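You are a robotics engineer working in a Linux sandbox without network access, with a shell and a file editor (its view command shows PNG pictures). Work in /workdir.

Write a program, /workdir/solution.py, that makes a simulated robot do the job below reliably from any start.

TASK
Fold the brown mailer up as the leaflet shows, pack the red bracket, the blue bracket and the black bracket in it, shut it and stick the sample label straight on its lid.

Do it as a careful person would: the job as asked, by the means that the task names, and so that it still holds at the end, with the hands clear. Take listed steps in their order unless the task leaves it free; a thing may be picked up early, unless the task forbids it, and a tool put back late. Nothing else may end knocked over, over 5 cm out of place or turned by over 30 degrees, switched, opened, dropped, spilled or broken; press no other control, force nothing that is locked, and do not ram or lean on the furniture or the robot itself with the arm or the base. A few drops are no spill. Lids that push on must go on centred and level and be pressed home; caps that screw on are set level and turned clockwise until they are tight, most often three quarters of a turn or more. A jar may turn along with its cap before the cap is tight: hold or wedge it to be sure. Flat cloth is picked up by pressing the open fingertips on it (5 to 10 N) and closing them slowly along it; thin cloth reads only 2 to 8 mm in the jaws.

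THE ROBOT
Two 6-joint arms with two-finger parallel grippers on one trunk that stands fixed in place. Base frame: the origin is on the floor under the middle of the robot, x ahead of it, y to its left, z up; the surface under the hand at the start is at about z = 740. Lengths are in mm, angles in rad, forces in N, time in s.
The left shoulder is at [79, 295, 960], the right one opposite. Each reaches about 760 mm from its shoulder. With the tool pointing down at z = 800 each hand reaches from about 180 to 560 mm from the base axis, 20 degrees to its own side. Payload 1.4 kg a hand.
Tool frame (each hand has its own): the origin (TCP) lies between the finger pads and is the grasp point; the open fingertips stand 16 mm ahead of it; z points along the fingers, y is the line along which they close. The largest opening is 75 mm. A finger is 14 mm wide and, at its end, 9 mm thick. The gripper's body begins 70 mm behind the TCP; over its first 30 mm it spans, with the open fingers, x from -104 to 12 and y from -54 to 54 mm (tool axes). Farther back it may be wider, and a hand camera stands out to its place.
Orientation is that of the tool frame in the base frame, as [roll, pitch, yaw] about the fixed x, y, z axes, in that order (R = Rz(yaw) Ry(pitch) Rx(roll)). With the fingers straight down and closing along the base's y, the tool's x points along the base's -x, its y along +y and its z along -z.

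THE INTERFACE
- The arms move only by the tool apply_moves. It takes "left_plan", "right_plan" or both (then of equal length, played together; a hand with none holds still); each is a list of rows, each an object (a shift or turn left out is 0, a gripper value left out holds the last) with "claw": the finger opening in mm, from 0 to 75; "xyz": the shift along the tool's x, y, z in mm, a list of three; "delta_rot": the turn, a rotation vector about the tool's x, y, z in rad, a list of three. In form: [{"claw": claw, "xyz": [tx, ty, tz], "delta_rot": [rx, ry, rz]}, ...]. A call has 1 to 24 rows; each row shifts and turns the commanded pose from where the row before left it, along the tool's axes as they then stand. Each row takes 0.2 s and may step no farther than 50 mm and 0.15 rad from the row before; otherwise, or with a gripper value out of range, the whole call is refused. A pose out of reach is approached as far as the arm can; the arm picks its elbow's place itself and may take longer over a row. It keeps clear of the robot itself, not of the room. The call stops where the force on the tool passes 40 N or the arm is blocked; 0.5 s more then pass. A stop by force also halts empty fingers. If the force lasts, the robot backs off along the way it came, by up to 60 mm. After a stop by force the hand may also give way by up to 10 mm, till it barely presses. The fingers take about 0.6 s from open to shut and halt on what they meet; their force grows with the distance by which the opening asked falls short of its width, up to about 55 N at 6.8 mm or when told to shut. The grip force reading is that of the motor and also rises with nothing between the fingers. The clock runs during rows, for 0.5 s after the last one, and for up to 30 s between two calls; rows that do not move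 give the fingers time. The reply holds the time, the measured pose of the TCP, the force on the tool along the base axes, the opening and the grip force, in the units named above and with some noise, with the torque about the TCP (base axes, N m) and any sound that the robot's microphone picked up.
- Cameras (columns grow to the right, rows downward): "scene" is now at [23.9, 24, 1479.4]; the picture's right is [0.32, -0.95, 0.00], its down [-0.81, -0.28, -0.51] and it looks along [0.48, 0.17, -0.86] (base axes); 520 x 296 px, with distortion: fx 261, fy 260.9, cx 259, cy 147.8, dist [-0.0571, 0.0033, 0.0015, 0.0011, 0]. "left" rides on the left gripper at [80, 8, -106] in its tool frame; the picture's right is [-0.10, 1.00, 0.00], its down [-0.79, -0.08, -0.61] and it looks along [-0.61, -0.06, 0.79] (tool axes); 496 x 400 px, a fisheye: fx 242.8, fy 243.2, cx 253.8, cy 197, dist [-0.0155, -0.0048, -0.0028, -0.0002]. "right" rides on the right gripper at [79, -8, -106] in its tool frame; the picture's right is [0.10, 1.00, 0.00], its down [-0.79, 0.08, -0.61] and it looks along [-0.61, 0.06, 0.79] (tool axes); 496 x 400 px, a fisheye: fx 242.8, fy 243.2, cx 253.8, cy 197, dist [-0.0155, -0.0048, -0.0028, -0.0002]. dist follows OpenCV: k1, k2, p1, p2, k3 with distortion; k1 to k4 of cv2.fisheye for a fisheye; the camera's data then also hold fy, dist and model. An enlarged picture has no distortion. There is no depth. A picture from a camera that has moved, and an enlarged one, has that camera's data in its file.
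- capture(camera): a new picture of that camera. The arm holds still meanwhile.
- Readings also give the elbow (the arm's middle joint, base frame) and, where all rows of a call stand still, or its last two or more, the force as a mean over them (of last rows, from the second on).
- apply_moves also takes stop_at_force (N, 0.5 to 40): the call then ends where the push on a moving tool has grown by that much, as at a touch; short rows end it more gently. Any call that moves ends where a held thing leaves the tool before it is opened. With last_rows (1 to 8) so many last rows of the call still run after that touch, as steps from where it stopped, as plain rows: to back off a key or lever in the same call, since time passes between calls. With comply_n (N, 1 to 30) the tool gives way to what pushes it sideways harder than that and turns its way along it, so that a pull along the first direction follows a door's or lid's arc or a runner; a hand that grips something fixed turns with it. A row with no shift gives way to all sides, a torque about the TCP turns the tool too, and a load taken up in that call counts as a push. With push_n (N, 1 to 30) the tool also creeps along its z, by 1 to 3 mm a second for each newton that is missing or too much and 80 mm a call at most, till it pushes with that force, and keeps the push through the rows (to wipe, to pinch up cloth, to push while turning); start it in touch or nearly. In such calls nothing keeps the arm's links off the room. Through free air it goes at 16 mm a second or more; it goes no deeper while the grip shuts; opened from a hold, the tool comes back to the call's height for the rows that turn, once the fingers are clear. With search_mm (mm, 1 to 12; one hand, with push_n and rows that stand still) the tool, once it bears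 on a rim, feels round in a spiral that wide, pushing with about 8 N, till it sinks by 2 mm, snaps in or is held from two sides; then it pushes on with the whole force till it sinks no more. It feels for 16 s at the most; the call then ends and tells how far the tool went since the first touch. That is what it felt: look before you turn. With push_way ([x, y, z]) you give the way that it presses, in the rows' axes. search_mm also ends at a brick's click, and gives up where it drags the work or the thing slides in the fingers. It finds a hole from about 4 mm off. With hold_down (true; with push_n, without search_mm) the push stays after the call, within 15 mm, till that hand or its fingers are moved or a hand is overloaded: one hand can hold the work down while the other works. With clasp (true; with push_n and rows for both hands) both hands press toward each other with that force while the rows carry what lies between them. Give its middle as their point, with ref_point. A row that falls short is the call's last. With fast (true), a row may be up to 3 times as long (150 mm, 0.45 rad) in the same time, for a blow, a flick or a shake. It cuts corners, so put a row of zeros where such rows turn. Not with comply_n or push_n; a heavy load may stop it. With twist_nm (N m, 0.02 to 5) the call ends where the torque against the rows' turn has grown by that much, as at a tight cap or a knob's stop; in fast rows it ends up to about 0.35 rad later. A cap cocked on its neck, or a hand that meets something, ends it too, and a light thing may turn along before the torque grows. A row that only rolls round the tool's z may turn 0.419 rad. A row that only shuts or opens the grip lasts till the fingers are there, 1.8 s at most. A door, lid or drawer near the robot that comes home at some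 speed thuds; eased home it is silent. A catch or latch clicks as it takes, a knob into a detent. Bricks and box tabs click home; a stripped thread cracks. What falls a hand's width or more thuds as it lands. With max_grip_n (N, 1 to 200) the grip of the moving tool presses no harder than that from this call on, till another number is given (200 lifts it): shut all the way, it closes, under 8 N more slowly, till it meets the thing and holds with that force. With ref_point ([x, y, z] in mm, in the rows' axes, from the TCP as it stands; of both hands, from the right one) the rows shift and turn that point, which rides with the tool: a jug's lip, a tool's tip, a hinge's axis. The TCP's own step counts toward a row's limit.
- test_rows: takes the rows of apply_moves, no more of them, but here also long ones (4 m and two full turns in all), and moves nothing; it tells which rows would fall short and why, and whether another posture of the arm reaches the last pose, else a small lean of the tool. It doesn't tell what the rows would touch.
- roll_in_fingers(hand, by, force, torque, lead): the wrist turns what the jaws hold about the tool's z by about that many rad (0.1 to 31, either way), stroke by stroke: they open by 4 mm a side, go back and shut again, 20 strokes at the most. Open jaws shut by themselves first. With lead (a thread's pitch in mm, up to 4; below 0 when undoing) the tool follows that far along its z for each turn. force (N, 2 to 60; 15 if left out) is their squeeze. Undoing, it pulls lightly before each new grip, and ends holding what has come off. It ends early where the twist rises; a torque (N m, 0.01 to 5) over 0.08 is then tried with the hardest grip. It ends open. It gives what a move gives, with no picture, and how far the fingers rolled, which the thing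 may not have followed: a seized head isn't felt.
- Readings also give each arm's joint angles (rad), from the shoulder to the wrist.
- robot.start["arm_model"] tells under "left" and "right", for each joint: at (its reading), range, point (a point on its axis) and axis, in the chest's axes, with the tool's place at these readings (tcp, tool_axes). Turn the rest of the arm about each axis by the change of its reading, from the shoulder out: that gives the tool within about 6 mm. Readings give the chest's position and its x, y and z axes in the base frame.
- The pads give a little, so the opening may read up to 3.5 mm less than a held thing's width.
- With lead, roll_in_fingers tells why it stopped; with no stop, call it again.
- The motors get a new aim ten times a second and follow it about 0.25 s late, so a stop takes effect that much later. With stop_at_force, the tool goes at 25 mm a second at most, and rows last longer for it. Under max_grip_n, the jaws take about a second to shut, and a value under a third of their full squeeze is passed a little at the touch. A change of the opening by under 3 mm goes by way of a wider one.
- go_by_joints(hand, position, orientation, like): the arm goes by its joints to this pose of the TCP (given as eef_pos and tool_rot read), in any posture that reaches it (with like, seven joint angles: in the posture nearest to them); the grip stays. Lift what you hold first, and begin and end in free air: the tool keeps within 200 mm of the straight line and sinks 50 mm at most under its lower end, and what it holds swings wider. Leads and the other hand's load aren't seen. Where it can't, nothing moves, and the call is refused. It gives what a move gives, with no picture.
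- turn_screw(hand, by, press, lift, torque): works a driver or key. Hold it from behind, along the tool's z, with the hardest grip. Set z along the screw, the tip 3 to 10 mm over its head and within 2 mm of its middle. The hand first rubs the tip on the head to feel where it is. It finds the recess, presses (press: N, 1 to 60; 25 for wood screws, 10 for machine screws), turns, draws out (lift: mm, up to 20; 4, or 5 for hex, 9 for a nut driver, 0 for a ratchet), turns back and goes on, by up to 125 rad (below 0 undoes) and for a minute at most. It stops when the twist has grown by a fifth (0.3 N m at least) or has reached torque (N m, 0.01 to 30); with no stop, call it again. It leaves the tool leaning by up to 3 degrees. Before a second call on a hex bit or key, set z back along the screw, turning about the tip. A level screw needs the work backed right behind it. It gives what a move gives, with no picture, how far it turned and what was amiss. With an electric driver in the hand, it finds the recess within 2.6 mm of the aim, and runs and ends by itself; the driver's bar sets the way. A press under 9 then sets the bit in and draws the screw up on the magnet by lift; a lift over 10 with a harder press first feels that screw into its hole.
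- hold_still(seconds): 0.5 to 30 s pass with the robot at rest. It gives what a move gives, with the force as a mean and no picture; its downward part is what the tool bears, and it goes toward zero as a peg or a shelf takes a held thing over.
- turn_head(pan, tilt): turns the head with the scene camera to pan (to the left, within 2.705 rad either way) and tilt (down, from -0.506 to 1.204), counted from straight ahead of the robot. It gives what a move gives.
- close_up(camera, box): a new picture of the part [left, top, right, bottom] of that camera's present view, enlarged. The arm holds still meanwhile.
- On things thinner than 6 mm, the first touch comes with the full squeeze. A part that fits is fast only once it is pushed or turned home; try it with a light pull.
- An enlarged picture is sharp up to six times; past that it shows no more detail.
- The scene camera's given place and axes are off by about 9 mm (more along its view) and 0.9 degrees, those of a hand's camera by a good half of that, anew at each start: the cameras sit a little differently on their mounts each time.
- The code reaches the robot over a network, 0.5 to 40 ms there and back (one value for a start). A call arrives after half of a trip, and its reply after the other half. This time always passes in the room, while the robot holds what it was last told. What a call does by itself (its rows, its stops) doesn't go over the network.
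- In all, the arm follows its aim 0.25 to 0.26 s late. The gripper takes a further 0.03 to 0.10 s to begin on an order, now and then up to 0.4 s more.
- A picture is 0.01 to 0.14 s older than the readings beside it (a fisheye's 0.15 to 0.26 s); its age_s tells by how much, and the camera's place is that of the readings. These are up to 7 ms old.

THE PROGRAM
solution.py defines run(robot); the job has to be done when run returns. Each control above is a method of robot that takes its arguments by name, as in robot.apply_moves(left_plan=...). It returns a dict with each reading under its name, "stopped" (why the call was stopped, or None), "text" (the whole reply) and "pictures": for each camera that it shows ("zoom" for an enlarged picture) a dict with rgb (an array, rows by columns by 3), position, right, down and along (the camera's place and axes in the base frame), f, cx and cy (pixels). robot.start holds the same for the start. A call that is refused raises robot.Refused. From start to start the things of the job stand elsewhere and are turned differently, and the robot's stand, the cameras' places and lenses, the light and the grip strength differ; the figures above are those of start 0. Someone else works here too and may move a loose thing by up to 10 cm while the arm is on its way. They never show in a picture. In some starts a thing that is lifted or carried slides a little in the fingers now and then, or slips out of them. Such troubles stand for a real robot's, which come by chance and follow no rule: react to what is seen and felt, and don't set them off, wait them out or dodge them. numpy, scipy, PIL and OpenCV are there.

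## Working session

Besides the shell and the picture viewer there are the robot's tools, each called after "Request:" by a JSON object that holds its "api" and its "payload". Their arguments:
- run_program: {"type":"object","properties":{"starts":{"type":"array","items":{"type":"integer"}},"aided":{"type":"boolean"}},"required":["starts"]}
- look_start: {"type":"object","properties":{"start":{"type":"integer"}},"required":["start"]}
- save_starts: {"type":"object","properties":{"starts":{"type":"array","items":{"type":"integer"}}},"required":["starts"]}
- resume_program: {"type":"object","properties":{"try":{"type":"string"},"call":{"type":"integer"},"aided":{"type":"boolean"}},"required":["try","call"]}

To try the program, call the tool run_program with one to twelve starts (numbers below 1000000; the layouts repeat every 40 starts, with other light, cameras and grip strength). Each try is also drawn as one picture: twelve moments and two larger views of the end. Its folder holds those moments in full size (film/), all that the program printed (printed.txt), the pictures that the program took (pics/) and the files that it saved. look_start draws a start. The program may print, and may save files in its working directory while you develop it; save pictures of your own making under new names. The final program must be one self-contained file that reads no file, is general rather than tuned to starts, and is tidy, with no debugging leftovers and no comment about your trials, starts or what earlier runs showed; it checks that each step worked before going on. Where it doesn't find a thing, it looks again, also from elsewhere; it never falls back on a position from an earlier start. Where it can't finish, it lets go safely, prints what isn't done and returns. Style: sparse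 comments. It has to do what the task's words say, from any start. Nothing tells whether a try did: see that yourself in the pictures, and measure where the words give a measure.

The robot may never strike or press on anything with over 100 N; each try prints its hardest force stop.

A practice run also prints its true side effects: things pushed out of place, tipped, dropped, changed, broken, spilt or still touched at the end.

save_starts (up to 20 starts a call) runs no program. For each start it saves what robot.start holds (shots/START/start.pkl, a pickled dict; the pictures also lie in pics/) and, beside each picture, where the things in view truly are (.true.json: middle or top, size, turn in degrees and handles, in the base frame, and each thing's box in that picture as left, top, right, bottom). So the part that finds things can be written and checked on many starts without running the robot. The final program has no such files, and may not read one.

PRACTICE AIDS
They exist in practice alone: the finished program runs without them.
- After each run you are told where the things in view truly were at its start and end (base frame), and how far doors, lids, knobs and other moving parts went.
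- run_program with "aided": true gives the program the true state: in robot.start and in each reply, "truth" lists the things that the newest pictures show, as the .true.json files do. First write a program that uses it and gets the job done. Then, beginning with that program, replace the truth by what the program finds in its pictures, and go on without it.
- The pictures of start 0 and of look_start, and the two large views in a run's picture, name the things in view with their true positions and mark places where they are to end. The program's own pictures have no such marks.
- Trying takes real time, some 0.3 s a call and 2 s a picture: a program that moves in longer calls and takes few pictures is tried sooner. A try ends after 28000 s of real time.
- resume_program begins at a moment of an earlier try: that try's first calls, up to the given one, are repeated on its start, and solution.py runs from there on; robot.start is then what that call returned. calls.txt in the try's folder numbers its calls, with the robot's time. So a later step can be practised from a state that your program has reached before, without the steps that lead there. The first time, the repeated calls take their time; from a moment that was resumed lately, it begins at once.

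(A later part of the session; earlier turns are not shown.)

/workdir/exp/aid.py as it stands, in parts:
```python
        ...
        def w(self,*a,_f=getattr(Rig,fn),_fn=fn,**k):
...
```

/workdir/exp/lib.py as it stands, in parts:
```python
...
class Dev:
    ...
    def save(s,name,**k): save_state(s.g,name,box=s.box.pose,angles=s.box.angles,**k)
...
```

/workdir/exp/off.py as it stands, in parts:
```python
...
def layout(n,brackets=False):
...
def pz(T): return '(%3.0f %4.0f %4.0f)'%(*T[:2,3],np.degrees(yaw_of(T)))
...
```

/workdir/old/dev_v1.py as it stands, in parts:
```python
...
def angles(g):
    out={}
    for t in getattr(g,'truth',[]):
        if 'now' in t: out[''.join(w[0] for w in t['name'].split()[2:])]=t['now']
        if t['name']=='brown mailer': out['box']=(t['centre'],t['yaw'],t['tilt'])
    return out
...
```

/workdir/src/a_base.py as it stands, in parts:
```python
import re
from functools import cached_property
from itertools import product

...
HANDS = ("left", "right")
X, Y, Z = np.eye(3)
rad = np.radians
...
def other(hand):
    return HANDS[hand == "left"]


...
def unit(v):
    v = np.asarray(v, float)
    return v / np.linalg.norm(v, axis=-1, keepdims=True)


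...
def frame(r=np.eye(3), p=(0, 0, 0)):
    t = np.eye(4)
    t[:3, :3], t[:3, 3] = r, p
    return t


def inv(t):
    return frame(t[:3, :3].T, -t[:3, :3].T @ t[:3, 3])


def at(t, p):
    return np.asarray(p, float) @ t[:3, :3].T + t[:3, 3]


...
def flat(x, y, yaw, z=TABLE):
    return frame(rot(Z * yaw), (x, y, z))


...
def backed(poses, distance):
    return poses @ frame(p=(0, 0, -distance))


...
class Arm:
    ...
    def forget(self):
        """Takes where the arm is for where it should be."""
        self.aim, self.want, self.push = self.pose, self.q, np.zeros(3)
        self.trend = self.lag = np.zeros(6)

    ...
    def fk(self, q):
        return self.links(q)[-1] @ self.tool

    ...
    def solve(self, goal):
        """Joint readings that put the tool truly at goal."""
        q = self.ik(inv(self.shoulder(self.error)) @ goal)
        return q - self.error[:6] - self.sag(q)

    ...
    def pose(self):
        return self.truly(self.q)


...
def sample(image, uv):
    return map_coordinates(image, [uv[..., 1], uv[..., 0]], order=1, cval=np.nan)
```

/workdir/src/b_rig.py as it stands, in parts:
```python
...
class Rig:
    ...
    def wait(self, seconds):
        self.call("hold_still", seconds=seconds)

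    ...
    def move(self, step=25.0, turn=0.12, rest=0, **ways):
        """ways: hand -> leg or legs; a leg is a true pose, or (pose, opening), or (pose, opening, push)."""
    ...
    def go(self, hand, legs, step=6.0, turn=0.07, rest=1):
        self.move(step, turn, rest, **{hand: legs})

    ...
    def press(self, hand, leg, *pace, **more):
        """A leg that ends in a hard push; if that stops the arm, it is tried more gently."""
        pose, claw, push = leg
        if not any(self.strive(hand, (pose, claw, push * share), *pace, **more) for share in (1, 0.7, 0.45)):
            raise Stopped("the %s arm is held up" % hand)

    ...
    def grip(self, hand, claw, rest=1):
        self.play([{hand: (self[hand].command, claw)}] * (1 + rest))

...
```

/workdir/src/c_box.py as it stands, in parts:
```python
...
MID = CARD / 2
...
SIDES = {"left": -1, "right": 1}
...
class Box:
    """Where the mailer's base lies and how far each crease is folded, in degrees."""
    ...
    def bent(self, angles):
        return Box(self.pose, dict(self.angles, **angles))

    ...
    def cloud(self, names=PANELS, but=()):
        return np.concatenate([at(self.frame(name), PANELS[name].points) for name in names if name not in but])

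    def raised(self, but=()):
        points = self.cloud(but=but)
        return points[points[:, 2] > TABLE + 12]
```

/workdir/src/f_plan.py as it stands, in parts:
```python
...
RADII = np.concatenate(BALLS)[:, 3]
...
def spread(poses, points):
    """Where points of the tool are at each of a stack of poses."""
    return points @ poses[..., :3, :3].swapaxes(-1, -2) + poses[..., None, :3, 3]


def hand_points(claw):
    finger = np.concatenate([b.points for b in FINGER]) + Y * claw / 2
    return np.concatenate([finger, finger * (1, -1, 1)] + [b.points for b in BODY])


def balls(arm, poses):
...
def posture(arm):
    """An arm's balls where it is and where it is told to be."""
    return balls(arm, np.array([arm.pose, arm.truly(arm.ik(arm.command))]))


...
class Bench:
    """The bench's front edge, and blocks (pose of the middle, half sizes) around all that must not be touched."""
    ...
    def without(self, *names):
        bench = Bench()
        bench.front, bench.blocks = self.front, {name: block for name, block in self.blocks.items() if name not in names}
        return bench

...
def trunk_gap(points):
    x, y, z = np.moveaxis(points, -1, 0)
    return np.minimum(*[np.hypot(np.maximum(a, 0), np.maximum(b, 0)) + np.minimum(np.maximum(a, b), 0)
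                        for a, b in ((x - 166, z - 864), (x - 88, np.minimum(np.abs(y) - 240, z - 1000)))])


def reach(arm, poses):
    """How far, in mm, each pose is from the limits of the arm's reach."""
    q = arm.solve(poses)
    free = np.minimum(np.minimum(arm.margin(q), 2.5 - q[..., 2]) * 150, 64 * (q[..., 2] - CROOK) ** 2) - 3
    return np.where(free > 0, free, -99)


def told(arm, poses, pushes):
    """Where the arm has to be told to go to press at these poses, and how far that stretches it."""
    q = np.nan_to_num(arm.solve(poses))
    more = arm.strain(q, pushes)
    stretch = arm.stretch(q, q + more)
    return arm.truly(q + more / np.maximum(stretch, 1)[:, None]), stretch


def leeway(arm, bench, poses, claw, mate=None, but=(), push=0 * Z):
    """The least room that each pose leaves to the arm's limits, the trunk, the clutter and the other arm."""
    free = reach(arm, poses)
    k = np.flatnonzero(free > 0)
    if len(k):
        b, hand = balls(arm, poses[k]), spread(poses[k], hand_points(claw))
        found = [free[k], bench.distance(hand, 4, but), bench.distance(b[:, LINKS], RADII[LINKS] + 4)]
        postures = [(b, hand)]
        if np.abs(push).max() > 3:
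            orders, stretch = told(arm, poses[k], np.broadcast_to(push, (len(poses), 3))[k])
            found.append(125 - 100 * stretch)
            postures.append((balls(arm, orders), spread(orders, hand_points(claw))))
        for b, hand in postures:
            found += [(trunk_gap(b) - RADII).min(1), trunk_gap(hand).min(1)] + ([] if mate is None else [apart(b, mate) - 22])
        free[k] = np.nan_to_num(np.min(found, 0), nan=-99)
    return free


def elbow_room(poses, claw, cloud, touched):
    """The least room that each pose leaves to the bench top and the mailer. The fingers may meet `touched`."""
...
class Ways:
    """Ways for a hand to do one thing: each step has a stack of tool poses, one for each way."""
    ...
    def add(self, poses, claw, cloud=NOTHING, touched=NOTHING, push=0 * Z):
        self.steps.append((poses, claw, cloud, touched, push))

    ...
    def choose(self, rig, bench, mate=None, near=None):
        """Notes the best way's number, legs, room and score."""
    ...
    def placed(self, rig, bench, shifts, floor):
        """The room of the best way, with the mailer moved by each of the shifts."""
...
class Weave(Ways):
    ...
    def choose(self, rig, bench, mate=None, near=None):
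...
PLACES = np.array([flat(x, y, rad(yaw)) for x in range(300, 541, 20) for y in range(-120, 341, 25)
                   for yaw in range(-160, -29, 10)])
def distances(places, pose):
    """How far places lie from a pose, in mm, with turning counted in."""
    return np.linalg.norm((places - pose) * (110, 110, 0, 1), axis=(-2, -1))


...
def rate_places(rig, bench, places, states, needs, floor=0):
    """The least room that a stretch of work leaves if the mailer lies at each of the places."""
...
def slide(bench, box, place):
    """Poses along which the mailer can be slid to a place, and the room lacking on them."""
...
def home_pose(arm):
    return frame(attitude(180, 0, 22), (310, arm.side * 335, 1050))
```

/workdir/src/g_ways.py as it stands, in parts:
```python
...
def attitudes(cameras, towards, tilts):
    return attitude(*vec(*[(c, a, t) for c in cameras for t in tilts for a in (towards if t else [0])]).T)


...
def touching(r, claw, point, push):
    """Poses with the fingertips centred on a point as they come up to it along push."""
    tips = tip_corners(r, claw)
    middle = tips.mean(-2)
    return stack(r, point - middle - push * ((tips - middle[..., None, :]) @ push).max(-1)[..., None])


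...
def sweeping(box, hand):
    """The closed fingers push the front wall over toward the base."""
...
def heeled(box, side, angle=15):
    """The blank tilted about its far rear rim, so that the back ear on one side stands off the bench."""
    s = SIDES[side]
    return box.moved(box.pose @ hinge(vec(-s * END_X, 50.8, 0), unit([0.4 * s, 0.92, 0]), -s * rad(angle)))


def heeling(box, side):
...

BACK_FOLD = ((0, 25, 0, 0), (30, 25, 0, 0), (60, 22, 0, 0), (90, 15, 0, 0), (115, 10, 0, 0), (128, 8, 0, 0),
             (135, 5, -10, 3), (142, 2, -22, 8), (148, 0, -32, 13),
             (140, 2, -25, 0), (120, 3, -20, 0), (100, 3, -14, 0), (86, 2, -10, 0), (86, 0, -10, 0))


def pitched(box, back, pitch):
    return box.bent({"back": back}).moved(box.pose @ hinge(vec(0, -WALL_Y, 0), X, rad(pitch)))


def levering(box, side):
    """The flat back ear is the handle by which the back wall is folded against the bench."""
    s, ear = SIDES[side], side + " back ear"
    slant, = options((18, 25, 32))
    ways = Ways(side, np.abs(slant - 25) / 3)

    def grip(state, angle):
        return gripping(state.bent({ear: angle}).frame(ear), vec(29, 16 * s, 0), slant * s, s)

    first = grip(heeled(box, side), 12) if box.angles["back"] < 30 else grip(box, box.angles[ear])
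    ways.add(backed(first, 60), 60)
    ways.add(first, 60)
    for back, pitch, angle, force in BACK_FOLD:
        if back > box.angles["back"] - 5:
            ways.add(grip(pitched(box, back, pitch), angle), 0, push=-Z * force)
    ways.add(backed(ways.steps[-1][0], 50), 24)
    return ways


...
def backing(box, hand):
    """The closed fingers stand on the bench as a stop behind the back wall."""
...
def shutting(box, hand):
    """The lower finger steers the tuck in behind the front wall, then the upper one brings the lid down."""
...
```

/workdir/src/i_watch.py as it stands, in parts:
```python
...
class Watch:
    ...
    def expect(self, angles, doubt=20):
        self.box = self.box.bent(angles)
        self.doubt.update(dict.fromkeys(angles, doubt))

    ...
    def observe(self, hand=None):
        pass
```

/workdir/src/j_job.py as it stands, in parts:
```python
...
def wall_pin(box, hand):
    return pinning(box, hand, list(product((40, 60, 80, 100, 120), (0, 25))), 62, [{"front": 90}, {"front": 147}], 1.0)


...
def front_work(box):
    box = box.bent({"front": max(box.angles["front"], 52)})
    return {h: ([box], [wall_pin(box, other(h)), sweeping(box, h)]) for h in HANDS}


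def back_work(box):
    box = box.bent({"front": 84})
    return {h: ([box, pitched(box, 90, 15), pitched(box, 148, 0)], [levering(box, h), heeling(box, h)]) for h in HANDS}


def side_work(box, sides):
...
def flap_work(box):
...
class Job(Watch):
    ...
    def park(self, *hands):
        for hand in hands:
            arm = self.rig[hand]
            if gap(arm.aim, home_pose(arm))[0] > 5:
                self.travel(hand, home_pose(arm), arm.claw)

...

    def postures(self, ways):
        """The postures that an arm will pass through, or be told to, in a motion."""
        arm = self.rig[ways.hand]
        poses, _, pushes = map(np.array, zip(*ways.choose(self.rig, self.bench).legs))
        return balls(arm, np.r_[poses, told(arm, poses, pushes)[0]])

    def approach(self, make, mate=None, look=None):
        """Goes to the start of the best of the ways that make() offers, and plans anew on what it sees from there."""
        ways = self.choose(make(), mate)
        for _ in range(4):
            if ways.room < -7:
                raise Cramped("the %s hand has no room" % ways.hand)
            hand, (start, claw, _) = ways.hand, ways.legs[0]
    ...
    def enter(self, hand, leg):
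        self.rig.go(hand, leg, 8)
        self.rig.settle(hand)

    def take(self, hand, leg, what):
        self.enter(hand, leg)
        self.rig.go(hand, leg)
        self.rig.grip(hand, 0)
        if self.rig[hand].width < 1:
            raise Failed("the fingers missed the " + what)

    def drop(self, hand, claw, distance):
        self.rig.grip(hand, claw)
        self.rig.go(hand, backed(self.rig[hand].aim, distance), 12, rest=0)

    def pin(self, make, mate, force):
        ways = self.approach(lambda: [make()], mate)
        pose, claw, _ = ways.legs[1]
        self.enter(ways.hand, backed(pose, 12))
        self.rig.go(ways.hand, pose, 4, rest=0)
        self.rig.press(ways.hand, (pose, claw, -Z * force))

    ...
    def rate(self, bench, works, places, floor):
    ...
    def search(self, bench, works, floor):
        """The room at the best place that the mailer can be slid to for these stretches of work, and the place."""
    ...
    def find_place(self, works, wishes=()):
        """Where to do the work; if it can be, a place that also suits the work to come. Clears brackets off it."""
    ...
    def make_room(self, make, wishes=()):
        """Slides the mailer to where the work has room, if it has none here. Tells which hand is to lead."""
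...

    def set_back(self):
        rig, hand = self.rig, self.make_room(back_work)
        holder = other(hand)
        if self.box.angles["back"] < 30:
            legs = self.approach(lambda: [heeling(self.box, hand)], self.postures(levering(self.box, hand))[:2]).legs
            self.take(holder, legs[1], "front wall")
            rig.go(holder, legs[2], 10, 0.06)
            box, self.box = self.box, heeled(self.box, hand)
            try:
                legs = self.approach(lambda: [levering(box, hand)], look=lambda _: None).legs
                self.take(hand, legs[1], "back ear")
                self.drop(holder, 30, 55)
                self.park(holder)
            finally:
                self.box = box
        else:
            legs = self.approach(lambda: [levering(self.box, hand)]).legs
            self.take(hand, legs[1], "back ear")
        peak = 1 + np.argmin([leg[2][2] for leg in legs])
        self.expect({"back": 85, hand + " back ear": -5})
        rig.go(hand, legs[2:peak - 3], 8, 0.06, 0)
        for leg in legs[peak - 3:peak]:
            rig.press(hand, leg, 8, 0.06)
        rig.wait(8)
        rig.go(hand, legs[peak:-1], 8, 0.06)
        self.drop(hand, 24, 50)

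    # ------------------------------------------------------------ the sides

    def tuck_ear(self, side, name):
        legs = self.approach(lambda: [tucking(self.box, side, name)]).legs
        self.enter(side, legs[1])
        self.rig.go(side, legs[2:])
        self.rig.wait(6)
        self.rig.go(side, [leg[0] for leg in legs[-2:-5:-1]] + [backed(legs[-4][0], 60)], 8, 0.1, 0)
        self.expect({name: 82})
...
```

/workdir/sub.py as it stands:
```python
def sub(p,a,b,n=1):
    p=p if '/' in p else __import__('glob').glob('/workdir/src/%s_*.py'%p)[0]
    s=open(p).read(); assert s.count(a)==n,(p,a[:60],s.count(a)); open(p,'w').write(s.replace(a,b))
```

```bash
cd /workdir && cat > tmp/ed.py <<'E'
from sub import sub
sub('j','''    def search(self, bench, works, floor):
        """The room at the best place that the mailer can be slid to for these stretches of work, and the place."""
        best = (self.rate(bench, works, self.box.pose[None], floor)[0], self.box.pose)
        top, cost = min(best[0], 13), 2 + distances(PLACES, self.box.pose) / 200
        for chunk in np.array_split(np.argsort(cost), 10):
            if top >= 11 - cost[chunk[0]] / 2:
                break
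            room = self.rate(bench, works, PLACES[chunk], max(floor, top))
            worth = np.minimum(room, 13) - cost[chunk] / 2
            for k in np.argsort(-worth)[:4]:
                if room[k] > floor and worth[k] > top:
                    lack = min(slide(bench, self.box, PLACES[chunk[k]])[1], 0)
                    if worth[k] + lack > top:
                        top, best = worth[k] + lack, (room[k] + lack, PLACES[chunk[k]])
        return best
''','''    def search(self, bench, works, floor):
        """The best place that the mailer can be slid to for these stretches of work, and the room there."""
        def worth(room):
            return np.minimum(room, 13) + np.minimum(room - 4, 0)

        usual, here = works[0].usual, self.box.pose
        best = (self.rate(bench, works, here[None], floor)[0], here)
        top = worth(best[0]) - distances(here, usual) / 22 if best[0] > floor else -99
        cost = 3 + distances(PLACES, usual) / 22 + distances(PLACES, here) / 400
        for chunk in np.split(np.argsort(cost), 30 * 2 ** np.arange(7)):
            least = top + cost[chunk[0]]
            if least >= 13:
                break
            room = self.rate(bench, works, PLACES[chunk], max(floor, least, (least + 4) / 2 if least < 4 else -99))
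            for k in np.argsort(cost[chunk] - worth(room))[:4]:
                if room[k] > floor and worth(room[k]) - cost[chunk[k]] > top:
                    left = room[k] + min(slide(bench, self.box, PLACES[chunk[k]])[1], 0)
                    if worth(left) - cost[chunk[k]] > top:
                        top, best = worth(left) - cost[chunk[k]], (left, PLACES[chunk[k]])
        return best
''')
sub('j','''        room, place = self.search(self.bench, [*wishes, *works], 4) if wishes else (0, None)''','''        room, place = self.search(self.bench, [*works, *wishes], 4) if wishes else (0, None)''')
sub('j','''        return max(work, key=lambda lead: self.rate(self.bench, [{lead: work[lead]}], self.box.pose[None], -12)[0])''',
'''        return max(work, key=lambda lead: rate_places(self.rig, self.bench, self.box.pose[None], *work[lead], -12)[0])''')
sub('j','''# Each gives, for either hand in the lead, the mailer's shapes and the motions that want room.

EARS = {side: [side + " front ear", side + " back ear"] for side in SIDES}
SLOTS = (-42, 0, 42)
''','''
EARS = {side: [side + " front ear", side + " back ear"] for side in SIDES}
SLOTS = (-42, 0, 42)

# Where the mailer suits the arms best, if the bench has room for it there.
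WALL_PLACE, SIDE_PLACE, LID_PLACE = flat(440, 185, rad(-130)), flat(430, 115, rad(-90)), flat(400, -20, rad(-95))


class Work(dict):
    """For each hand that may lead: the mailer's shapes and the motions that want room."""

    def __init__(self, usual, **leads):
        super().__init__(leads)
        self.usual = usual
''')
sub('j','''    return {h: ([box], [wall_pin(box, other(h)), sweeping(box, h)]) for h in HANDS}''','''    return Work(WALL_PLACE, left=([box], [wall_pin(box, "right"), sweeping(box, "left")]))''')
sub('j','''    return {h: ([box, pitched(box, 90, 15), pitched(box, 148, 0)], [levering(box, h), heeling(box, h)]) for h in HANDS}''',
'''    return Work(WALL_PLACE, right=([box, pitched(box, 90, 15), pitched(box, 148, 0)],
                                   [levering(box, "right"), heeling(box, "right")]))''')
sub('j','''def side_work(box, sides):
    work = {}''','''def side_work(box, sides):
    work = Work(SIDE_PLACE)''')
sub('j','''    return {"right": ([box], ways)}''','''    return Work(LID_PLACE, right=([box], ways))''')
sub('j','''def flap_work(box):
    work = {}''','''def flap_work(box):
    work = Work(LID_PLACE)''')
sub('j','''    return {h: ([box], [shutting(box, h), backing(box, other(h))]) for h in HANDS}''','''    return Work(LID_PLACE, **{h: ([box], [shutting(box, h), backing(box, other(h))]) for h in HANDS})''')
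sub('j','''self.bench.without(*self.brackets), {}''','''self.bench.without(*self.brackets), Work(LID_PLACE)''')
sub('j','''                    self.rig.go(hand, backed(arm.aim, 35), 12, rest=0)
                except (Failed, self.rig.robot.Refused):
                    pass
''','''                    self.rig.go(hand, backed(arm.aim, 25), 12, rest=0)
                    self.rig.go(hand, backed(arm.aim, 30), 12, rest=0)
                except (Failed, self.rig.robot.Refused):
                    pass
        self.observe()
''')
sub('j','''max(floor, least, (least + 4) / 2 if least < 4 else -99))''','''max(floor, least, least / 2 + 2 if least < 4 else least))''')
sub('j','''max(floor, least, least / 2 + 2 if least < 4 else least))''','''max(floor, least, min(least / 2 + 2, 4)))''')
E
python3 tmp/ed.py && cat > tmp/t2.py <<'E'
exec(open('/workdir/exp/off.py').read())
import sys
def mkjob(n,brackets=False):
    rig,b,box,B,lab=layout(n,brackets); j=Job.__new__(Job); j.rig,j.bench,j.box,j.label=rig,b,box,lab; j.brackets=B if brackets else {}; j.doubt={}
    j.packed, j.locked, j.shunned, j.labelled = [], [], [], False; j.tabs=dict.fromkeys(SIDES,0)
    for h in HANDS:
        a=rig[h]; a.q=a.solve(home_pose(a)); a.command=a.fk(a.q); a.forget()
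    return j
if __name__=='__main__':
  for n in map(int,sys.argv[1:]):
    j=mkjob(n); t=time.time(); s='%2d e%d '%(n,j.bench.front); R=lambda w,p: j.rate(j.bench,[w],p[None],-12)[0]
    j.box=j.box.bent({'front':25}); f,bk=front_work(j.box),back_work(j.box); p=j.find_place([f],[bk]); s+='F%s %.0f %.0f'%(pz(p),R(f,p),R(bk,p))
    j.box=Box(p,{'front':52}); w=sweeping(j.box,'left'); m=j.postures(w); pin=j.choose([wall_pin(j.box,'right')],m); w2=j.choose([sweeping(j.box,'left')],j.postures(pin) if 0 else balls(j.rig['right'],np.r_[[pin.legs[1][0]],told(j.rig['right'],pin.legs[1][0][None],-18*Z[None])[0]]))
    s+=' [%.0f %.0f]'%(pin.room,w2.room)
    j.box=Box(p,{'front':84}); bk=back_work(j.box); p=j.find_place([bk]); s+=' B%s %.0f'%(pz(p),R(bk,p))
    j.box=Box(p,{'front':84,'back':84}); ws=[side_work(j.box,[x]) for x in SIDES]; p=j.find_place([side_work(j.box,list(SIDES))],ws); s+=' S%s %.0f %.0f'%(pz(p),R(ws[0],p),R(ws[1],p))
    print(s,'%.0fs'%(time.time()-t),flush=True)
E
(python3 tmp/t2.py $(seq 0 2 39) > tmp/o1.txt &  python3 tmp/t2.py $(seq 1 2 39) > tmp/o2.txt; wait); cat tmp/o1.txt tmp/o2.txt | sort -k2,2
```

```text
Still running in the background as job /tmp/bash_jobs.1000/8a67466585e9 (pid 5854).
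```

```bash
cd /workdir; cat tmp/o1.txt tmp/o2.txt | sort -k2,2; top -bn1 | head -12; env | grep -i thread
```

```text
 1 e190 F(320 305 -110) 9 -26 [16 -3] B(320 305 -110) -26 S(400 105 -90) 14 17 23s
11 e200 F(380 205 -140) 13 -99 [11 11] B(380 205 -140) -99 S(420 105 -90) 14 -20 49s
23 e200 F(380 205 -140) 16 -99 [11 11] B(380 205 -140) -99 S(400 130 -90) 16 -20 45s
20 e205 F(360 230 -130) 22 -33 [11 10] B(360 230 -130) -33 S(400 155 -90) 13 -20 58s
 3 e240 F(360 255 -110) 16 -34 [6 7] B(400 155 -120) -8 S(400 105 -90) 7 7 53s
 8 e245 F(420 230 -140) 14 -24 [11 18] B(360 305 -110) -3 S(420 105 -100) 17 -99 56s
19 e250 F(380 205 -120) 14 -36 [8 10] B(360 330 -110) -6 S(400 105 -100) 15 -99 68s
21 e250 F(380 230 -120) 17 -21 [7 10] B(360 330 -110) -6 S(380 5 -90) 10 8 68s
 5 e255 F(420 180 -140) 29 -99 [10 18] B(400 230 -120) -1 S(420 80 -100) 25 -99 58s
13 e255 F(380 230 -120) 13 -14 [7 10] B(380 230 -120) -14 S(400 5 -90) 16 16 50s
10 e260 F(380 230 -120) 23 -14 [11 9] B(400 305 -120) -1 S(420 5 -90) 16 22 57s
 2 e285 F(400 155 -160) 15 -99 [10 18] B(440 180 -130) -8 S(440 105 -90) 38 25 68s
 4 e285 F(440 230 -130) 12 8 [10 15] B(440 230 -130) 8 S(420 180 -100) 12 13 48s
17 e285 F(420 180 -130) 15 -27 [18 3] B(480 255 -150) 7 S(380 180 -80) -99 17 55s
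 0 e290 F(420 230 -120) 14 -34 [14 10] B(480 230 -160) -8 S(380 130 -100) 13 -99 31s
 7 e290 F(440 180 -130) 20 -27 [11 10] B(480 255 -150) 7 S(420 80 -100) 15 -99 38s
14 e290 F(427 281 -118) 12 -10 [12 10] B(440 305 -130) 6 S(400 130 -90) 16 16 35s
18 e290 F(420 230 -120) 20 -16 [11 10] B(480 280 -150) 7 S(400 205 -100) 8 11 81s
 6 e295 F(480 180 -140) 14 14 [19 14] B(440 180 -130) 8 S(420 105 -90) 21 12 23s
12 e300 F(480 180 -140) 12 12 [19 14] B(480 180 -140) 11 S(420 55 -90) 16 17 35s
15 e315 F(440 280 -130) 17 8 [8 17] B(440 280 -130) 8 S(400 130 -90) 17 12 36s
16 e340 F(480 180 -140) 40 20 [19 16] B(480 180 -140) 20 S(440 105 -90) 19 40 32s
 9 e355 F(480 280 -140) 11 13 [10 18] B(480 280 -140) 13 S(420 105 -90) 26 26 27s
top - 21:33:17 up  4:57,  0 users,  load average: 2.23, 2.06, 1.28
Tasks: 77 total, 3 running, 74 sleep, 0 d-sleep, 0 stopped, 0 zombie
%Cpu(s):100.0 us,  0.0 sy,  0.0 ni,  0.0 id,  0.0 wa,  0.0 hi,  0.0 si,  0.0 st 
MiB Mem :   3987.3 total,   3150.7 free,    597.4 used,    464.6 buff/cache     
MiB Swap:      0.0 total,      0.0 free,      0.0 used.   3389.8 avail Mem 

  PID USER      PR  NI    VIRT    RES    SHR S  %CPU  %MEM     TIME+ COMMAND
 5863 agent     20   0  576580 180852  54428 R 101.8   4.4   9:20.98 python3.13
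 5860 agent     20   0  566124 170628  54652 R  97.0   4.2   9:19.53 python3.13
    1 root      10 -10   68936  13932   9876 S   0.0   0.3   1:08.03 process_a+
    2 root      20   0       0      0      0 S   0.0   0.0   0:00.00 kthreadd
    3 root      20   0       0      0      0 S   0.0   0.0   0:00.00 pool_work+
```

```bash
cd /workdir && kill -- -$(cat /tmp/bash_jobs.1000/8a67466585e9/pid); cat > tmp/t3.py <<'E'
exec(open('/workdir/tmp/t2.py').read().split("if __name__")[0])
j=mkjob(6); b=Bench(); box=Box(WALL_PLACE,{'front':84})
t=time.time()
def light(w):
    w.steps=[(p,c,a,b_,f*0.3) for p,c,a,b_,f in w.steps]; return w
sh_=PLACES@inv(box.pose)
L=light(levering(box,'right')).placed(j.rig,b,sh_,-5); print(time.time()-t)
k=np.flatnonzero(L>-5); H=np.full(len(L),-99.); H[k]=heeling(box,'right').placed(j.rig,b,sh_[k],-5); F=np.full(len(L),-99.); F[k]=levering(box,'right').placed(j.rig,b,sh_[k],-5)
print(time.time()-t)
np.save('tmp/lev.npy',np.c_[L,H,F])
S=lambda A: A.reshape(13,19,14)
for yi,yaw in enumerate(range(-160,-79,10)):
    print('yaw',yaw,' y=105..330')
    for xi,x in enumerate(range(300,541,20)):
        row=np.minimum(S(L),S(H))[xi,9:,yi]
        if (row>0).any(): print('  ',x,' '.join('%3d'%v if v>0 else '  .' for v in row),' | ',' '.join('%3d'%v if v>0 else '  .' for v in S(F)[xi,9:,yi]))
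E
OMP_NUM_THREADS=1 python3 tmp/t3.py
```

```text
0.1727757453918457
0.607670783996582
yaw -160  y=105..330
   500   .   .   .   .   5  13   2   .   .   .  |    .   .   .   .   5  13   2   .   .   .
   520   .   .   3   9  16  20   .   .   .   .  |    .   .   3   9  16  20   .   .   .   .
   540   8  11  16  21  28  13   .   .   .   .  |    8  11  16  21  28  13   .   .   .   .
yaw -150  y=105..330
   480   .   .   2   6   6   6   6   6   3   .  |    .   .   2   6   6   6   6   6   3   .
   500   .   1  12  23  26  26  26  21   .   .  |    .   1  12  23  26  25  21  18   .   .
   520   2  12  22  33  43  44  37  14   .   .  |    2  12  22  26  24  21  17  14   .   .
   540  14  22  32  43  55  52  29   6   .   .  |   14  22  24  22  19  16  13   6   .   .
yaw -140  y=105..330
   460   .   .   1   4   4   4   4   4   4   4  |    .   .   1   4   4   4   4   4   4   4
   480   .   3  12  21  22  23  24  24  24  16  |    .   3  12  20  20  19  16  12   9   5
   500   8  15  23  31  32  33  35  36  32   8  |    8  15  17  17  17  14  12   8   5   1
   520  20  27  35  44  46  47  48  46  23   1  |   13  13  14  14  13  10   7   4   1   .
   540  32  39  47  56  61  62  59  37  15   .  |   10  10  11  10   8   6   3   0   .   .
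yaw -130  y=105..330
   440   .   3   7   7   7   7   7   7   7   7  |    .   3   7   7   7   7   7   7   6   2
   460   4  15  16  17  18  19  20  20  21  22  |    4  10  10  10  10  10   8   5   2   .
   480  13  25  27  28  29  30  31  32  33  34  |    6   7   7   7   7   7   4   1   .   .
   500  22  34  41  42  43  44  45  46  42  29  |    3   4   4   4   4   2   0   .   .   .
   520  32  44  49  53  58  53  45  35  24  12  |    0   1   1   1   0   .   .   .   .   .
   540  41  45  48  46  41  34  26  16   6   .  |    .   .   .   .   .   .   .   .   .   .
yaw -120  y=105..330
   420   .   .   9   9  10  11  11  12  13  13  |    .   .   4   4   3   3   2   1   .   .
   440   .   5  17  18  19  20  21  21  22  22  |    .   1   1   1   0   0   0   .   .   .
   460   1  13  26  31  32  33  34  27  17   5  |    .   .   .   .   .   .   .   .   .   .
   480   4  12  19  25  27  24  17   8   .   .  |    .   .   .   .   .   .   .   .   .   .
   500   .   .   .   3   6   4   .   .   .   .  |    .   .   .   .   .   .   .   .   .   .
yaw -110  y=105..330
   380   .   .   .   6   7   7   8   8   9   9  |    .   .   .   .   .   .   .   .   .   .
   400   .   .   0   9  12  14  14  11   3   .  |    .   .   .   .   .   .   .   .   .   .
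yaw -100  y=105..330
yaw -90  y=105..330
yaw -80  y=105..330
```

```bash
cd /workdir && cat > tmp/t4.py <<'E'
exec(open('/workdir/tmp/t2.py').read().split("if __name__")[0])
j=mkjob(6); arm=j.rig['right']; print(arm.limits.T)
for P in [(350,250,-100),(340,280,-90),(340,180,-90),(340,100,-90),(370,230,-120),(340,300,-110)]:
    box=Box(flat(P[0],P[1],rad(P[2])),{'front':84}); w=levering(box,'right'); print(P)
    for i in (0,1,2,3,4,5,6,10,15,16):
        poses=w.steps[i][0][1:2]; q=arm.solve(poses); b=balls(arm,poses)
        print('  ',i,q[0],'reach %.0f trunk %.0f hand %.0f'%(reach(arm,poses)[0],(trunk_gap(b)-RADII).min(),trunk_gap(spread(poses,hand_points(0))).min()),'own %.0f'%elbow_room(poses,*w.steps[i][1:4])[0], poses[0,:3,2],poses[0,:3,0])
E
OMP_NUM_THREADS=1 python3 tmp/t4.py
```

```text
[[-2.58 -1.54  0.03 -1.54  0.03 -2.06]
 [ 3.02  2.06  3.05  1.54  3.11  2.06]]
(350, 250, -100)
   0 [0.43 1.28 0.82 0.78 0.37 0.58] reach 19 trunk 236 hand 219 own 50 [-0.3   0.89 -0.35] [-0.94 -0.21  0.28]
   1 [0.53 1.29 0.91 0.44 0.41 0.83] reach 26 trunk 214 hand 200 own 29 [-0.3   0.89 -0.35] [-0.94 -0.21  0.28]
   2 [ 0.54  1.13  1.47 -0.5   0.36  0.67] reach 46 trunk 185 hand 169 own 23 [-0.22  0.96 -0.18] [-0.88 -0.27 -0.38]
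   3 [ 0.61  0.85  1.72 -0.36  0.62  0.12] reach 85 trunk 179 hand 158 own 31 [-0.08  0.93 -0.35] [-0.59 -0.33 -0.74]
   4 [ 0.72  0.68  1.97 -0.52  0.91 -0.21] reach 76 trunk 148 hand 146 own 37 [ 0.1   0.9  -0.42] [-0.2  -0.39 -0.9 ]
   5 [ 0.84  0.66  2.15 -0.79  1.18 -0.47] reach 49 trunk 93 hand 110 own 21 [ 0.27  0.87 -0.41] [ 0.16 -0.46 -0.88]
   6 [ 0.95  0.76  2.26 -1.09  1.4  -0.72] reach 34 trunk 34 hand 53 own 3 [ 0.4   0.85 -0.35] [ 0.44 -0.51 -0.74]
   10 [ 0.96  0.71  2.08 -0.51  1.34 -1.38] reach 60 trunk 61 hand 48 own 48 [ 0.24  0.74 -0.63] [ 0.81 -0.51 -0.29]
   15 [ 0.68  0.85  1.85 -0.48  0.76 -0.42] reach 95 trunk 158 hand 174 own -5 [-0.03  0.91 -0.41] [-0.06 -0.41 -0.91]
   16 [ 0.59  0.72  1.97 -0.41  0.69 -0.51] reach 77 trunk 171 hand 176 own 15 [-0.03  0.91 -0.41] [-0.06 -0.41 -0.91]
(340, 280, -90)
   0 [0.5   nan  nan  nan 0.36 0.3 ] reach -99 trunk nan hand 262 own 50 [-0.45  0.82 -0.35] [-0.89 -0.37  0.28]
   1 [0.59  nan  nan  nan 0.37 0.56] reach -99 trunk nan hand 235 own 29 [-0.45  0.82 -0.35] [-0.89 -0.37  0.28]
   2 [0.59 1.39 0.84 0.1  0.26 0.43] reach 20 trunk 214 hand 205 own 23 [-0.38  0.91 -0.18] [-0.82 -0.42 -0.38]
   3 [ 0.65  1.04  1.28  0.02  0.52 -0.05] reach 66 trunk 217 hand 195 own 31 [-0.24  0.91 -0.35] [-0.52 -0.42 -0.74]
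   4 [ 0.73  0.82  1.66 -0.27  0.78 -0.33] reach 108 trunk 178 hand 177 own 37 [-0.06  0.91 -0.42] [-0.13 -0.42 -0.9 ]
   5 [ 0.82  0.76  1.92 -0.61  1.01 -0.58] reach 84 trunk 123 hand 139 own 21 [ 0.11  0.91 -0.41] [ 0.23 -0.42 -0.88]
   6 [ 0.91  0.82  2.08 -0.95  1.2  -0.8 ] reach 60 trunk 61 hand 76 own 3 [ 0.24  0.91 -0.35] [ 0.52 -0.42 -0.74]
   10 [ 0.93  0.79  1.89 -0.36  1.19 -1.52] reach 78 trunk 82 hand 74 own 48 [ 0.1   0.77 -0.63] [ 0.89 -0.36 -0.29]
   15 [ 0.7   1.    1.48 -0.15  0.64 -0.58] reach 87 trunk 195 hand 201 own -5 [-0.19  0.89 -0.41] [ 0.01 -0.42 -0.91]
   16 [ 0.61  0.89  1.58 -0.05  0.58 -0.69] reach 79 trunk 212 hand 211 own 15 [-0.19  0.89 -0.41] [ 0.01 -0.42 -0.91]
(340, 180, -90)
   0 [ 0.34   nan   nan   nan  0.39 -0.13] reach -99 trunk nan hand 262 own 50 [-0.45  0.82 -0.35] [-0.89 -0.37  0.28]
   1 [0.44  nan  nan  nan 0.36 0.13] reach -99 trunk nan hand 235 own 29 [-0.45  0.82 -0.35] [-0.89 -0.37  0.28]
   2 [ 0.43  1.29  0.96  0.73  0.18 -0.23] reach 19 trunk 225 hand 205 own 23 [-0.38  0.91 -0.18] [-0.82 -0.42 -0.38]
   3 [ 0.48  0.88  1.54  0.19  0.41 -0.35] reach 53 trunk 219 hand 195 own 31 [-0.24  0.91 -0.35] [-0.52 -0.42 -0.74]
   4 [ 0.55  0.65  1.95 -0.25  0.64 -0.52] reach 80 trunk 175 hand 177 own 37 [-0.06  0.91 -0.42] [-0.13 -0.42 -0.9 ]
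   5 [ 0.63  0.6   2.24 -0.68  0.84 -0.7 ] reach 37 trunk 125 hand 139 own 21 [ 0.11  0.91 -0.41] [ 0.23 -0.42 -0.88]
   6 [ 0.72  0.7   2.41 -1.12  1.02 -0.89] reach 10 trunk 60 hand 76 own 3 [ 0.24  0.91 -0.35] [ 0.52 -0.42 -0.74]
   10 [ 0.76  0.61  2.25 -0.48  1.07 -1.65] reach 35 trunk 82 hand 74 own 48 [ 0.1   0.77 -0.63] [ 0.89 -0.36 -0.29]
   15 [ 0.52  0.84  1.76 -0.06  0.52 -0.82] reach 70 trunk 210 hand 201 own -5 [-0.19  0.89 -0.41] [ 0.01 -0.42 -0.91]
   16 [ 0.42  0.77  1.77  0.17  0.47 -1.01] reach 62 trunk 218 hand 211 own 15 [-0.19  0.89 -0.41] [ 0.01 -0.42 -0.91]
(340, 100, -90)
   0 [ 0.2    nan   nan   nan  0.46 -0.42] reach -99 trunk nan hand 262 own 50 [-0.45  0.82 -0.35] [-0.89 -0.37  0.28]
   1 [ 0.31   nan   nan   nan  0.4  -0.22] reach -99 trunk nan hand 235 own 29 [-0.45  0.82 -0.35] [-0.89 -0.37  0.28]
   2 [ 0.28  1.49  0.57  1.66  0.22 -0.99] reach -99 trunk 225 hand 205 own 23 [-0.38  0.91 -0.18] [-0.82 -0.42 -0.38]
   3 [ 0.31  0.85  1.56  0.59  0.36 -0.76] reach 45 trunk 219 hand 195 own 31 [-0.24  0.91 -0.35] [-0.52 -0.42 -0.74]
   4 [ 0.37  0.56  2.06 -0.05  0.52 -0.78] reach 63 trunk 177 hand 177 own 37 [-0.06  0.91 -0.42] [-0.13 -0.42 -0.9 ]
   5 [ 0.43  0.49  2.39 -0.61  0.68 -0.87] reach 13 trunk 131 hand 139 own 21 [ 0.11  0.91 -0.41] [ 0.23 -0.42 -0.88]
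   6 [ 0.5   0.63  2.6  -1.17  0.83 -1.  ] reach -99 trunk 62 hand 76 own 3 [ 0.24  0.91 -0.35] [ 0.52 -0.42 -0.74]
   10 [ 0.57  0.51  2.44 -0.48  0.94 -1.83] reach 5 trunk 82 hand 74 own 48 [ 0.1   0.77 -0.63] [ 0.89 -0.36 -0.29]
   15 [ 0.35  0.78  1.84  0.22  0.45 -1.16] reach 59 trunk 212 hand 201 own -5 [-0.19  0.89 -0.41] [ 0.01 -0.42 -0.91]
   16 [ 0.23  0.75  1.76  0.57  0.42 -1.43] reach 55 trunk 223 hand 211 own 15 [-0.19  0.89 -0.41] [ 0.01 -0.42 -0.91]
(370, 230, -120)
   0 [ 0.38  0.79  1.96 -0.41  0.53  1.19] reach 72 trunk 146 hand 128 own 50 [ 0.02  0.94 -0.35] [-0.95  0.12  0.28]
   1 [ 0.5   0.91  1.84 -0.54  0.62  1.33] reach 85 trunk 142 hand 125 own 29 [ 0.02  0.94 -0.35] [-0.95  0.12  0.28]
   2 [ 0.55  0.96  2.06 -1.16  0.69  0.95] reach 54 trunk 105 hand 87 own 23 [ 0.12  0.98 -0.18] [-0.92  0.04 -0.38]
   3 [ 0.67  0.66  2.2  -0.86  0.98  0.41] reach 42 trunk 100 hand 75 own 31 [ 0.24  0.91 -0.35] [-0.66 -0.11 -0.74]
   4 [ 0.84  0.54  2.28 -0.81  1.32  0.04] reach 29 trunk 93 hand 69 own 37 [ 0.4   0.81 -0.42] [-0.32 -0.3  -0.9 ]
   5 [ 1.    0.6   2.32 -0.92  1.64 -0.26] reach 24 trunk 56 hand 39 own 21 [ 0.55  0.73 -0.41] [-0.01 -0.48 -0.88]
   6 [ 1.14  0.74  2.31 -1.1   1.9  -0.53] reach 26 trunk 10 hand -4 own 3 [ 0.66  0.66 -0.35] [ 0.24 -0.63 -0.74]
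   10 [ 1.11  0.68  2.15 -0.56  1.72 -1.06] reach 50 trunk 31 hand 9 own 48 [ 0.47  0.61 -0.63] [ 0.59 -0.75 -0.29]
   15 [ 0.77  0.72  2.23 -0.91  1.13 -0.14] reach 37 trunk 82 hand 102 own -5 [ 0.28  0.87 -0.41] [-0.2  -0.37 -0.91]
   16 [ 0.7   0.56  2.41 -0.92  1.07 -0.17] reach 10 trunk 84 hand 91 own 15 [ 0.28  0.87 -0.41] [-0.2  -0.37 -0.91]
(340, 300, -110)
   0 [ 0.53  0.97  1.55 -0.15  0.51  1.14] reach 68 trunk 172 hand 156 own 50 [-0.14  0.93 -0.35] [-0.96 -0.04  0.28]
   1 [ 0.63  1.09  1.42 -0.26  0.59  1.28] reach 80 trunk 158 hand 145 own 29 [-0.14  0.93 -0.35] [-0.96 -0.04  0.28]
   2 [ 0.66  1.07  1.71 -0.91  0.64  0.92] reach 87 trunk 124 hand 108 own 23 [-0.05  0.98 -0.18] [-0.92 -0.12 -0.38]
   3 [ 0.77  0.8   1.88 -0.65  0.91  0.36] reach 90 trunk 119 hand 95 own 31 [ 0.08  0.93 -0.35] [-0.63 -0.22 -0.74]
   4 [ 0.91  0.68  2.   -0.65  1.23 -0.01] reach 71 trunk 106 hand 89 own 37 [ 0.25  0.87 -0.42] [-0.26 -0.35 -0.9 ]
   5 [ 1.05  0.7   2.08 -0.79  1.52 -0.31] reach 60 trunk 61 hand 54 own 21 [ 0.41  0.81 -0.41] [ 0.08 -0.48 -0.88]
   6 [ 1.17  0.81  2.1  -0.98  1.76 -0.59] reach 57 trunk 17 hand 7 own 3 [ 0.54  0.77 -0.35] [ 0.34 -0.57 -0.74]
   10 [ 1.15  0.78  1.92 -0.45  1.62 -1.15] reach 84 trunk 24 hand 6 own 48 [ 0.36  0.69 -0.63] [ 0.71 -0.64 -0.29]
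   15 [ 0.85  0.83  1.93 -0.7   1.05 -0.19] reach 82 trunk 100 hand 119 own -5 [ 0.13  0.9  -0.41] [-0.13 -0.39 -0.91]
   16 [ 0.78  0.68  2.12 -0.72  0.99 -0.22] reach 54 trunk 106 hand 113 own 15 [ 0.13  0.9  -0.41] [-0.13 -0.39 -0.91]
```

```bash
cd /workdir && cat > tmp/ed.py <<'E'
from sub import sub
sub('g','''BACK_FOLD = ((0, 25, 0, 0), (30, 25, 0, 0), (60, 22, 0, 0), (90, 15, 0, 0), (115, 10, 0, 0), (128, 8, 0, 0),
             (135, 5, -10, 3), (142, 2, -22, 8), (148, 0, -32, 13),
             (140, 2, -25, 0), (120, 3, -20, 0), (100, 3, -14, 0), (86, 2, -10, 0), (86, 0, -10, 0))
''','''# The back wall's fold, the base's pitch, the held ear's fold, and the push downward.
RAISE = ((0, 25, 0, 0), (30, 25, 0, 0), (60, 22, 0, 0), (90, 17, 0, 0), (112, 14, 0, 0), (126, 9, 0, 0))
CRUSH = ((135, 5, -10, 1), (142, 2, -22, 2), (149, 0, -32, 3), (132, 6, -20, 0))
RELAX = ((115, 11, -18, 0), (100, 10, -14, 0), (86, 7, -10, 0))
''')
sub('g','''    for back, pitch, angle, force in BACK_FOLD:
        if back > box.angles["back"] - 5:
            ways.add(grip(pitched(box, back, pitch), angle), 0, push=-Z * force)
    ways.add(backed(ways.steps[-1][0], 50), 24)
    return ways
''','''    for back, pitch, angle, force in tuple(row for row in RAISE if row[0] > box.angles["back"] - 5) + CRUSH + RELAX:
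        ways.add(grip(pitched(box, back, pitch), angle), 0, push=-Z * force)
    ways.add(backed(ways.steps[-1][0], 50), 24)
    return ways


def crushing(box, hand):
    """The closed fingers bear down on the back wall while the other hand holds it folded over."""
    r = box.pose[:3, :3] @ attitudes(range(0, 360, 24), range(0, 360, 45), (0, 14, 28))
    ways = Ways(hand, (1 + r[:, 2, 2]) * 12)
    for (back, pitch, *_), force, off in zip(RAISE[-1:] * 2 + CRUSH + CRUSH[-1:], (0, 0, 3, 8, 14, 0, 0), (50, 4, 0, 0, 0, 4, 50)):
        bent = pitched(box, back, pitch)
        push, wall = bent.frame("back")[:3, 2], bent.cloud(["back"])
        point = at(bent.frame("back"), (41, -SIDES[hand] * 30, -MID)) + off * unit(Z - push)
        ways.add(touching(r, 0, point, push), 0, bent.raised(["back"]), wall, force * unit(push - Z))
    return ways
''')
sub('j','''[levering(box, "right"), heeling(box, "right")]))''','''[levering(box, "right"), heeling(box, "right"), crushing(box, "left")]))''')
s=open('src/j_job.py').read(); a=s.index('    def set_back(self):'); b=s.index('    # ------------------------------------------------------------ the sides')
s=s[:a]+'''    def take_ear(self, hand):
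        """Grips a back ear; while it lies flat, the other hand tilts the blank for that. Gives the legs to come."""
        holder, box = other(hand), self.box
        if box.angles["back"] < 30:
            legs = self.approach(lambda: [heeling(self.box, hand)], self.postures(levering(box, hand))[:2]).legs
            self.take(holder, legs[1], "front wall")
            self.rig.go(holder, legs[2], 10, 0.06)
            with self.as_if(heeled(self.box, hand)) as box:
                legs = self.approach(lambda: [levering(box, hand)], look=lambda _: None).legs
                self.take(hand, legs[1], "back ear")
                self.drop(holder, 30, 55)
                self.park(holder)
        else:
            legs = self.approach(lambda: [levering(self.box, hand)]).legs
            self.take(hand, legs[1], "back ear")
        return legs[2:-1]

    def set_back(self):
        rig, hand = self.rig, self.make_room(back_work)
        helper, legs = other(hand), self.take_ear(hand)
        raising, holding, relaxing = legs[:-7], legs[-7:-3], legs[-3:]
        self.expect({"back": 85, hand + " back ear": -5})
        rig.go(hand, raising, 8, 0.06)
        try:
            with self.as_if(pitched(self.box, *RAISE[-1][:2])) as box:
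                mate = np.r_[posture(rig[hand]), postures(rig[hand], holding)]
                legs = self.approach(lambda: [crushing(box, helper)], mate, lambda _: None).legs
                self.enter(helper, legs[1])
                rig.move(6, 0.06, **{hand: holding[:3], helper: legs[2:4] + [(legs[4][0], 0, legs[3][2])]})
                rig.press(helper, legs[4])
                rig.wait(8)
                rig.move(6, 0.06, **{hand: holding[3], helper: legs[5]})
                rig.go(helper, legs[6], 12, rest=0)
                self.park(helper)
        finally:
            if not rig[helper].push.any():
                rig.go(hand, relaxing, 8, 0.06)
        self.drop(hand, 24, 50)

'''+s[b:]
open('src/j_job.py','w').write(s)
sub('j','''    def postures(self, ways):
        """The postures that an arm will pass through, or be told to, in a motion."""
        arm = self.rig[ways.hand]
        poses, _, pushes = map(np.array, zip(*ways.choose(self.rig, self.bench).legs))
        return balls(arm, np.r_[poses, told(arm, poses, pushes)[0]])
''','''    def postures(self, ways):
        return postures(self.rig[ways.hand], ways.choose(self.rig, self.bench).legs)

    @contextmanager
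    def as_if(self, held):
        """For the time that a hand holds the mailer in another shape than it rests in."""
        box, self.box = self.box, held
        try:
            yield box
        finally:
            self.box = box
''')
sub('f','''def leeway(arm,''','''def postures(arm, legs):
    """The postures that an arm will pass through, or be told to, along legs."""
    poses, _, pushes = map(np.array, zip(*legs))
    return balls(arm, np.r_[poses, told(arm, poses, pushes)[0]])


def leeway(arm,''')
sub('a','import re\n','import re\nfrom contextlib import contextmanager\n')
E
python3 tmp/ed.py; cat > tmp/t3.py <<'E'
exec(open('/workdir/tmp/t2.py').read().split("if __name__")[0])
j=mkjob(6); b=Bench(); box=Box(WALL_PLACE,{'front':84})
t=time.time()
sh_=PLACES@inv(box.pose)
w=levering(box,'right'); print(w.sample,[np.array([elbow_room(*s[:4]) for s in w.steps]).min(0)])
L=w.placed(j.rig,b,sh_,-5); print(time.time()-t)
k=np.flatnonzero(L>-5); H=np.full(len(L),-99.); H[k]=heeling(box,'right').placed(j.rig,b,sh_[k],-5); F=np.full(len(L),-99.); c=crushing(box,'left'); F[k]=c.placed(j.rig,b,sh_[k],-5)
print(time.time()-t,len(c.sample[0]),np.sort(np.array([elbow_room(*s[:4]) for s in c.steps]).min(0))[::-20])
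S=lambda A: A.reshape(13,19,14)
for yi,yaw in enumerate(range(-160,-79,10)):
    print('yaw',yaw,' y=105..330')
    for xi,x in enumerate(range(300,541,20)):
        row=np.minimum(S(L),S(H))[xi,9:,yi]
        if (row>0).any() and x<=480: print('  ',x,' '.join('%3d'%v if v>0 else '  .' for v in row),' | ',' '.join('%3d'%v if v>0 else '  .' for v in S(F)[xi,9:,yi]))
for P in [(440,185,-130),(360,255,-110),(340,280,-100),(480,230,-140)]:
    box=Box(flat(P[0],P[1],rad(P[2])),{'front':84}); l=levering(box,'right').choose(j.rig,b); c=crushing(box,'left').choose(j.rig,b,postures(j.rig['right'],l.legs[-9:-4])); print(P,l.room,l.way,c.room,(inv(box.pose)@c.legs[4][0])[:3].T.round(2).tolist())
E
OMP_NUM_THREADS=1 python3 tmp/t3.py
```

```text
[array([2])] [array([-14.85,  -2.72,   9.85])]
0.2488563060760498
1.9949004650115967 48 [ 10.38   7.81   7.12   6.6    6.09   5.63   4.8    4.02  -0.8   -6.43 -11.57 -19.71 -29.62]
yaw -160  y=105..330
yaw -150  y=105..330
   480   .   .   7   7   7   7   7   7   1   .  |    .   .  31  34  37  47  47  51  53   .
yaw -140  y=105..330
   460   .   .   3   5   5   5   5   5   5   5  |    .   .  39  41  44  50  51  54  54  54
   480   .   3  13  24  25  25  25  25  25  14  |    .  27  35  34  34  39  43  47  47  48
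yaw -130  y=105..330
   440   .   .   7   8   8   8   8   8   8   8  |    .   .  46  45  51  55  57  57  56  56
   460   3  10  18  21  22  23  24  25  26  26  |   28  34  34  42  41  42  46  51  51  53
   480  12  21  29  32  33  34  35  36  37  38  |   19  26  31  34  39  39  41  42  43  44
yaw -120  y=105..330
   420   .   .   9  14  15  15  16  17  17  18  |    .   .  51  53  56  62  61  63  59  59
   440   .   4  17  22  23  24  25  26  27  22  |    .  42  41  48  50  51  53  56  58  57
   460   1  13  25  35  36  37  36  27  17   5  |   22  31  39  39  42  45  43  44  46  48
   480   4  12  19  25  27  24  17   8   .   .  |   21  24  26  33  34  34  42  40   .   .
yaw -110  y=105..330
   380   .   .   .   6  11  12  12  13  13   9  |    .   .   .  67  69  69  70  71  71  70
   400   .   .   0   9  12  14  14  11   3   .  |    .   .  57  59  65  66  65  64  63   .
yaw -100  y=105..330
yaw -90  y=105..330
yaw -80  y=105..330
(440, 185, -130) 8.814184293457316 2 9.001201629638672 [[-0.1, -0.99, 0.0], [-0.99, 0.1, 0.0], [0.0, 0.0, -1.0], [-29.9, 25.32, 43.39]]
(360, 255, -110) -1.8930341890341822 2 9.001201629638672 [[-0.1, -0.99, 0.0], [-0.99, 0.1, 0.0], [0.0, 0.0, -1.0], [-29.9, 25.32, 43.39]]
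(340, 280, -100) -2.72419182677595 1 9.001201629638672 [[-0.1, -0.99, 0.0], [-0.99, 0.1, 0.0], [0.0, 0.0, -1.0], [-29.9, 25.32, 43.39]]
(480, 230, -140) 9.85200044679982 2 9.326871871948242 [[-0.1, -0.99, 0.03], [-0.96, 0.1, 0.24], [-0.24, 0.0, -0.97], [-26.03, 26.2, 44.35]]
```

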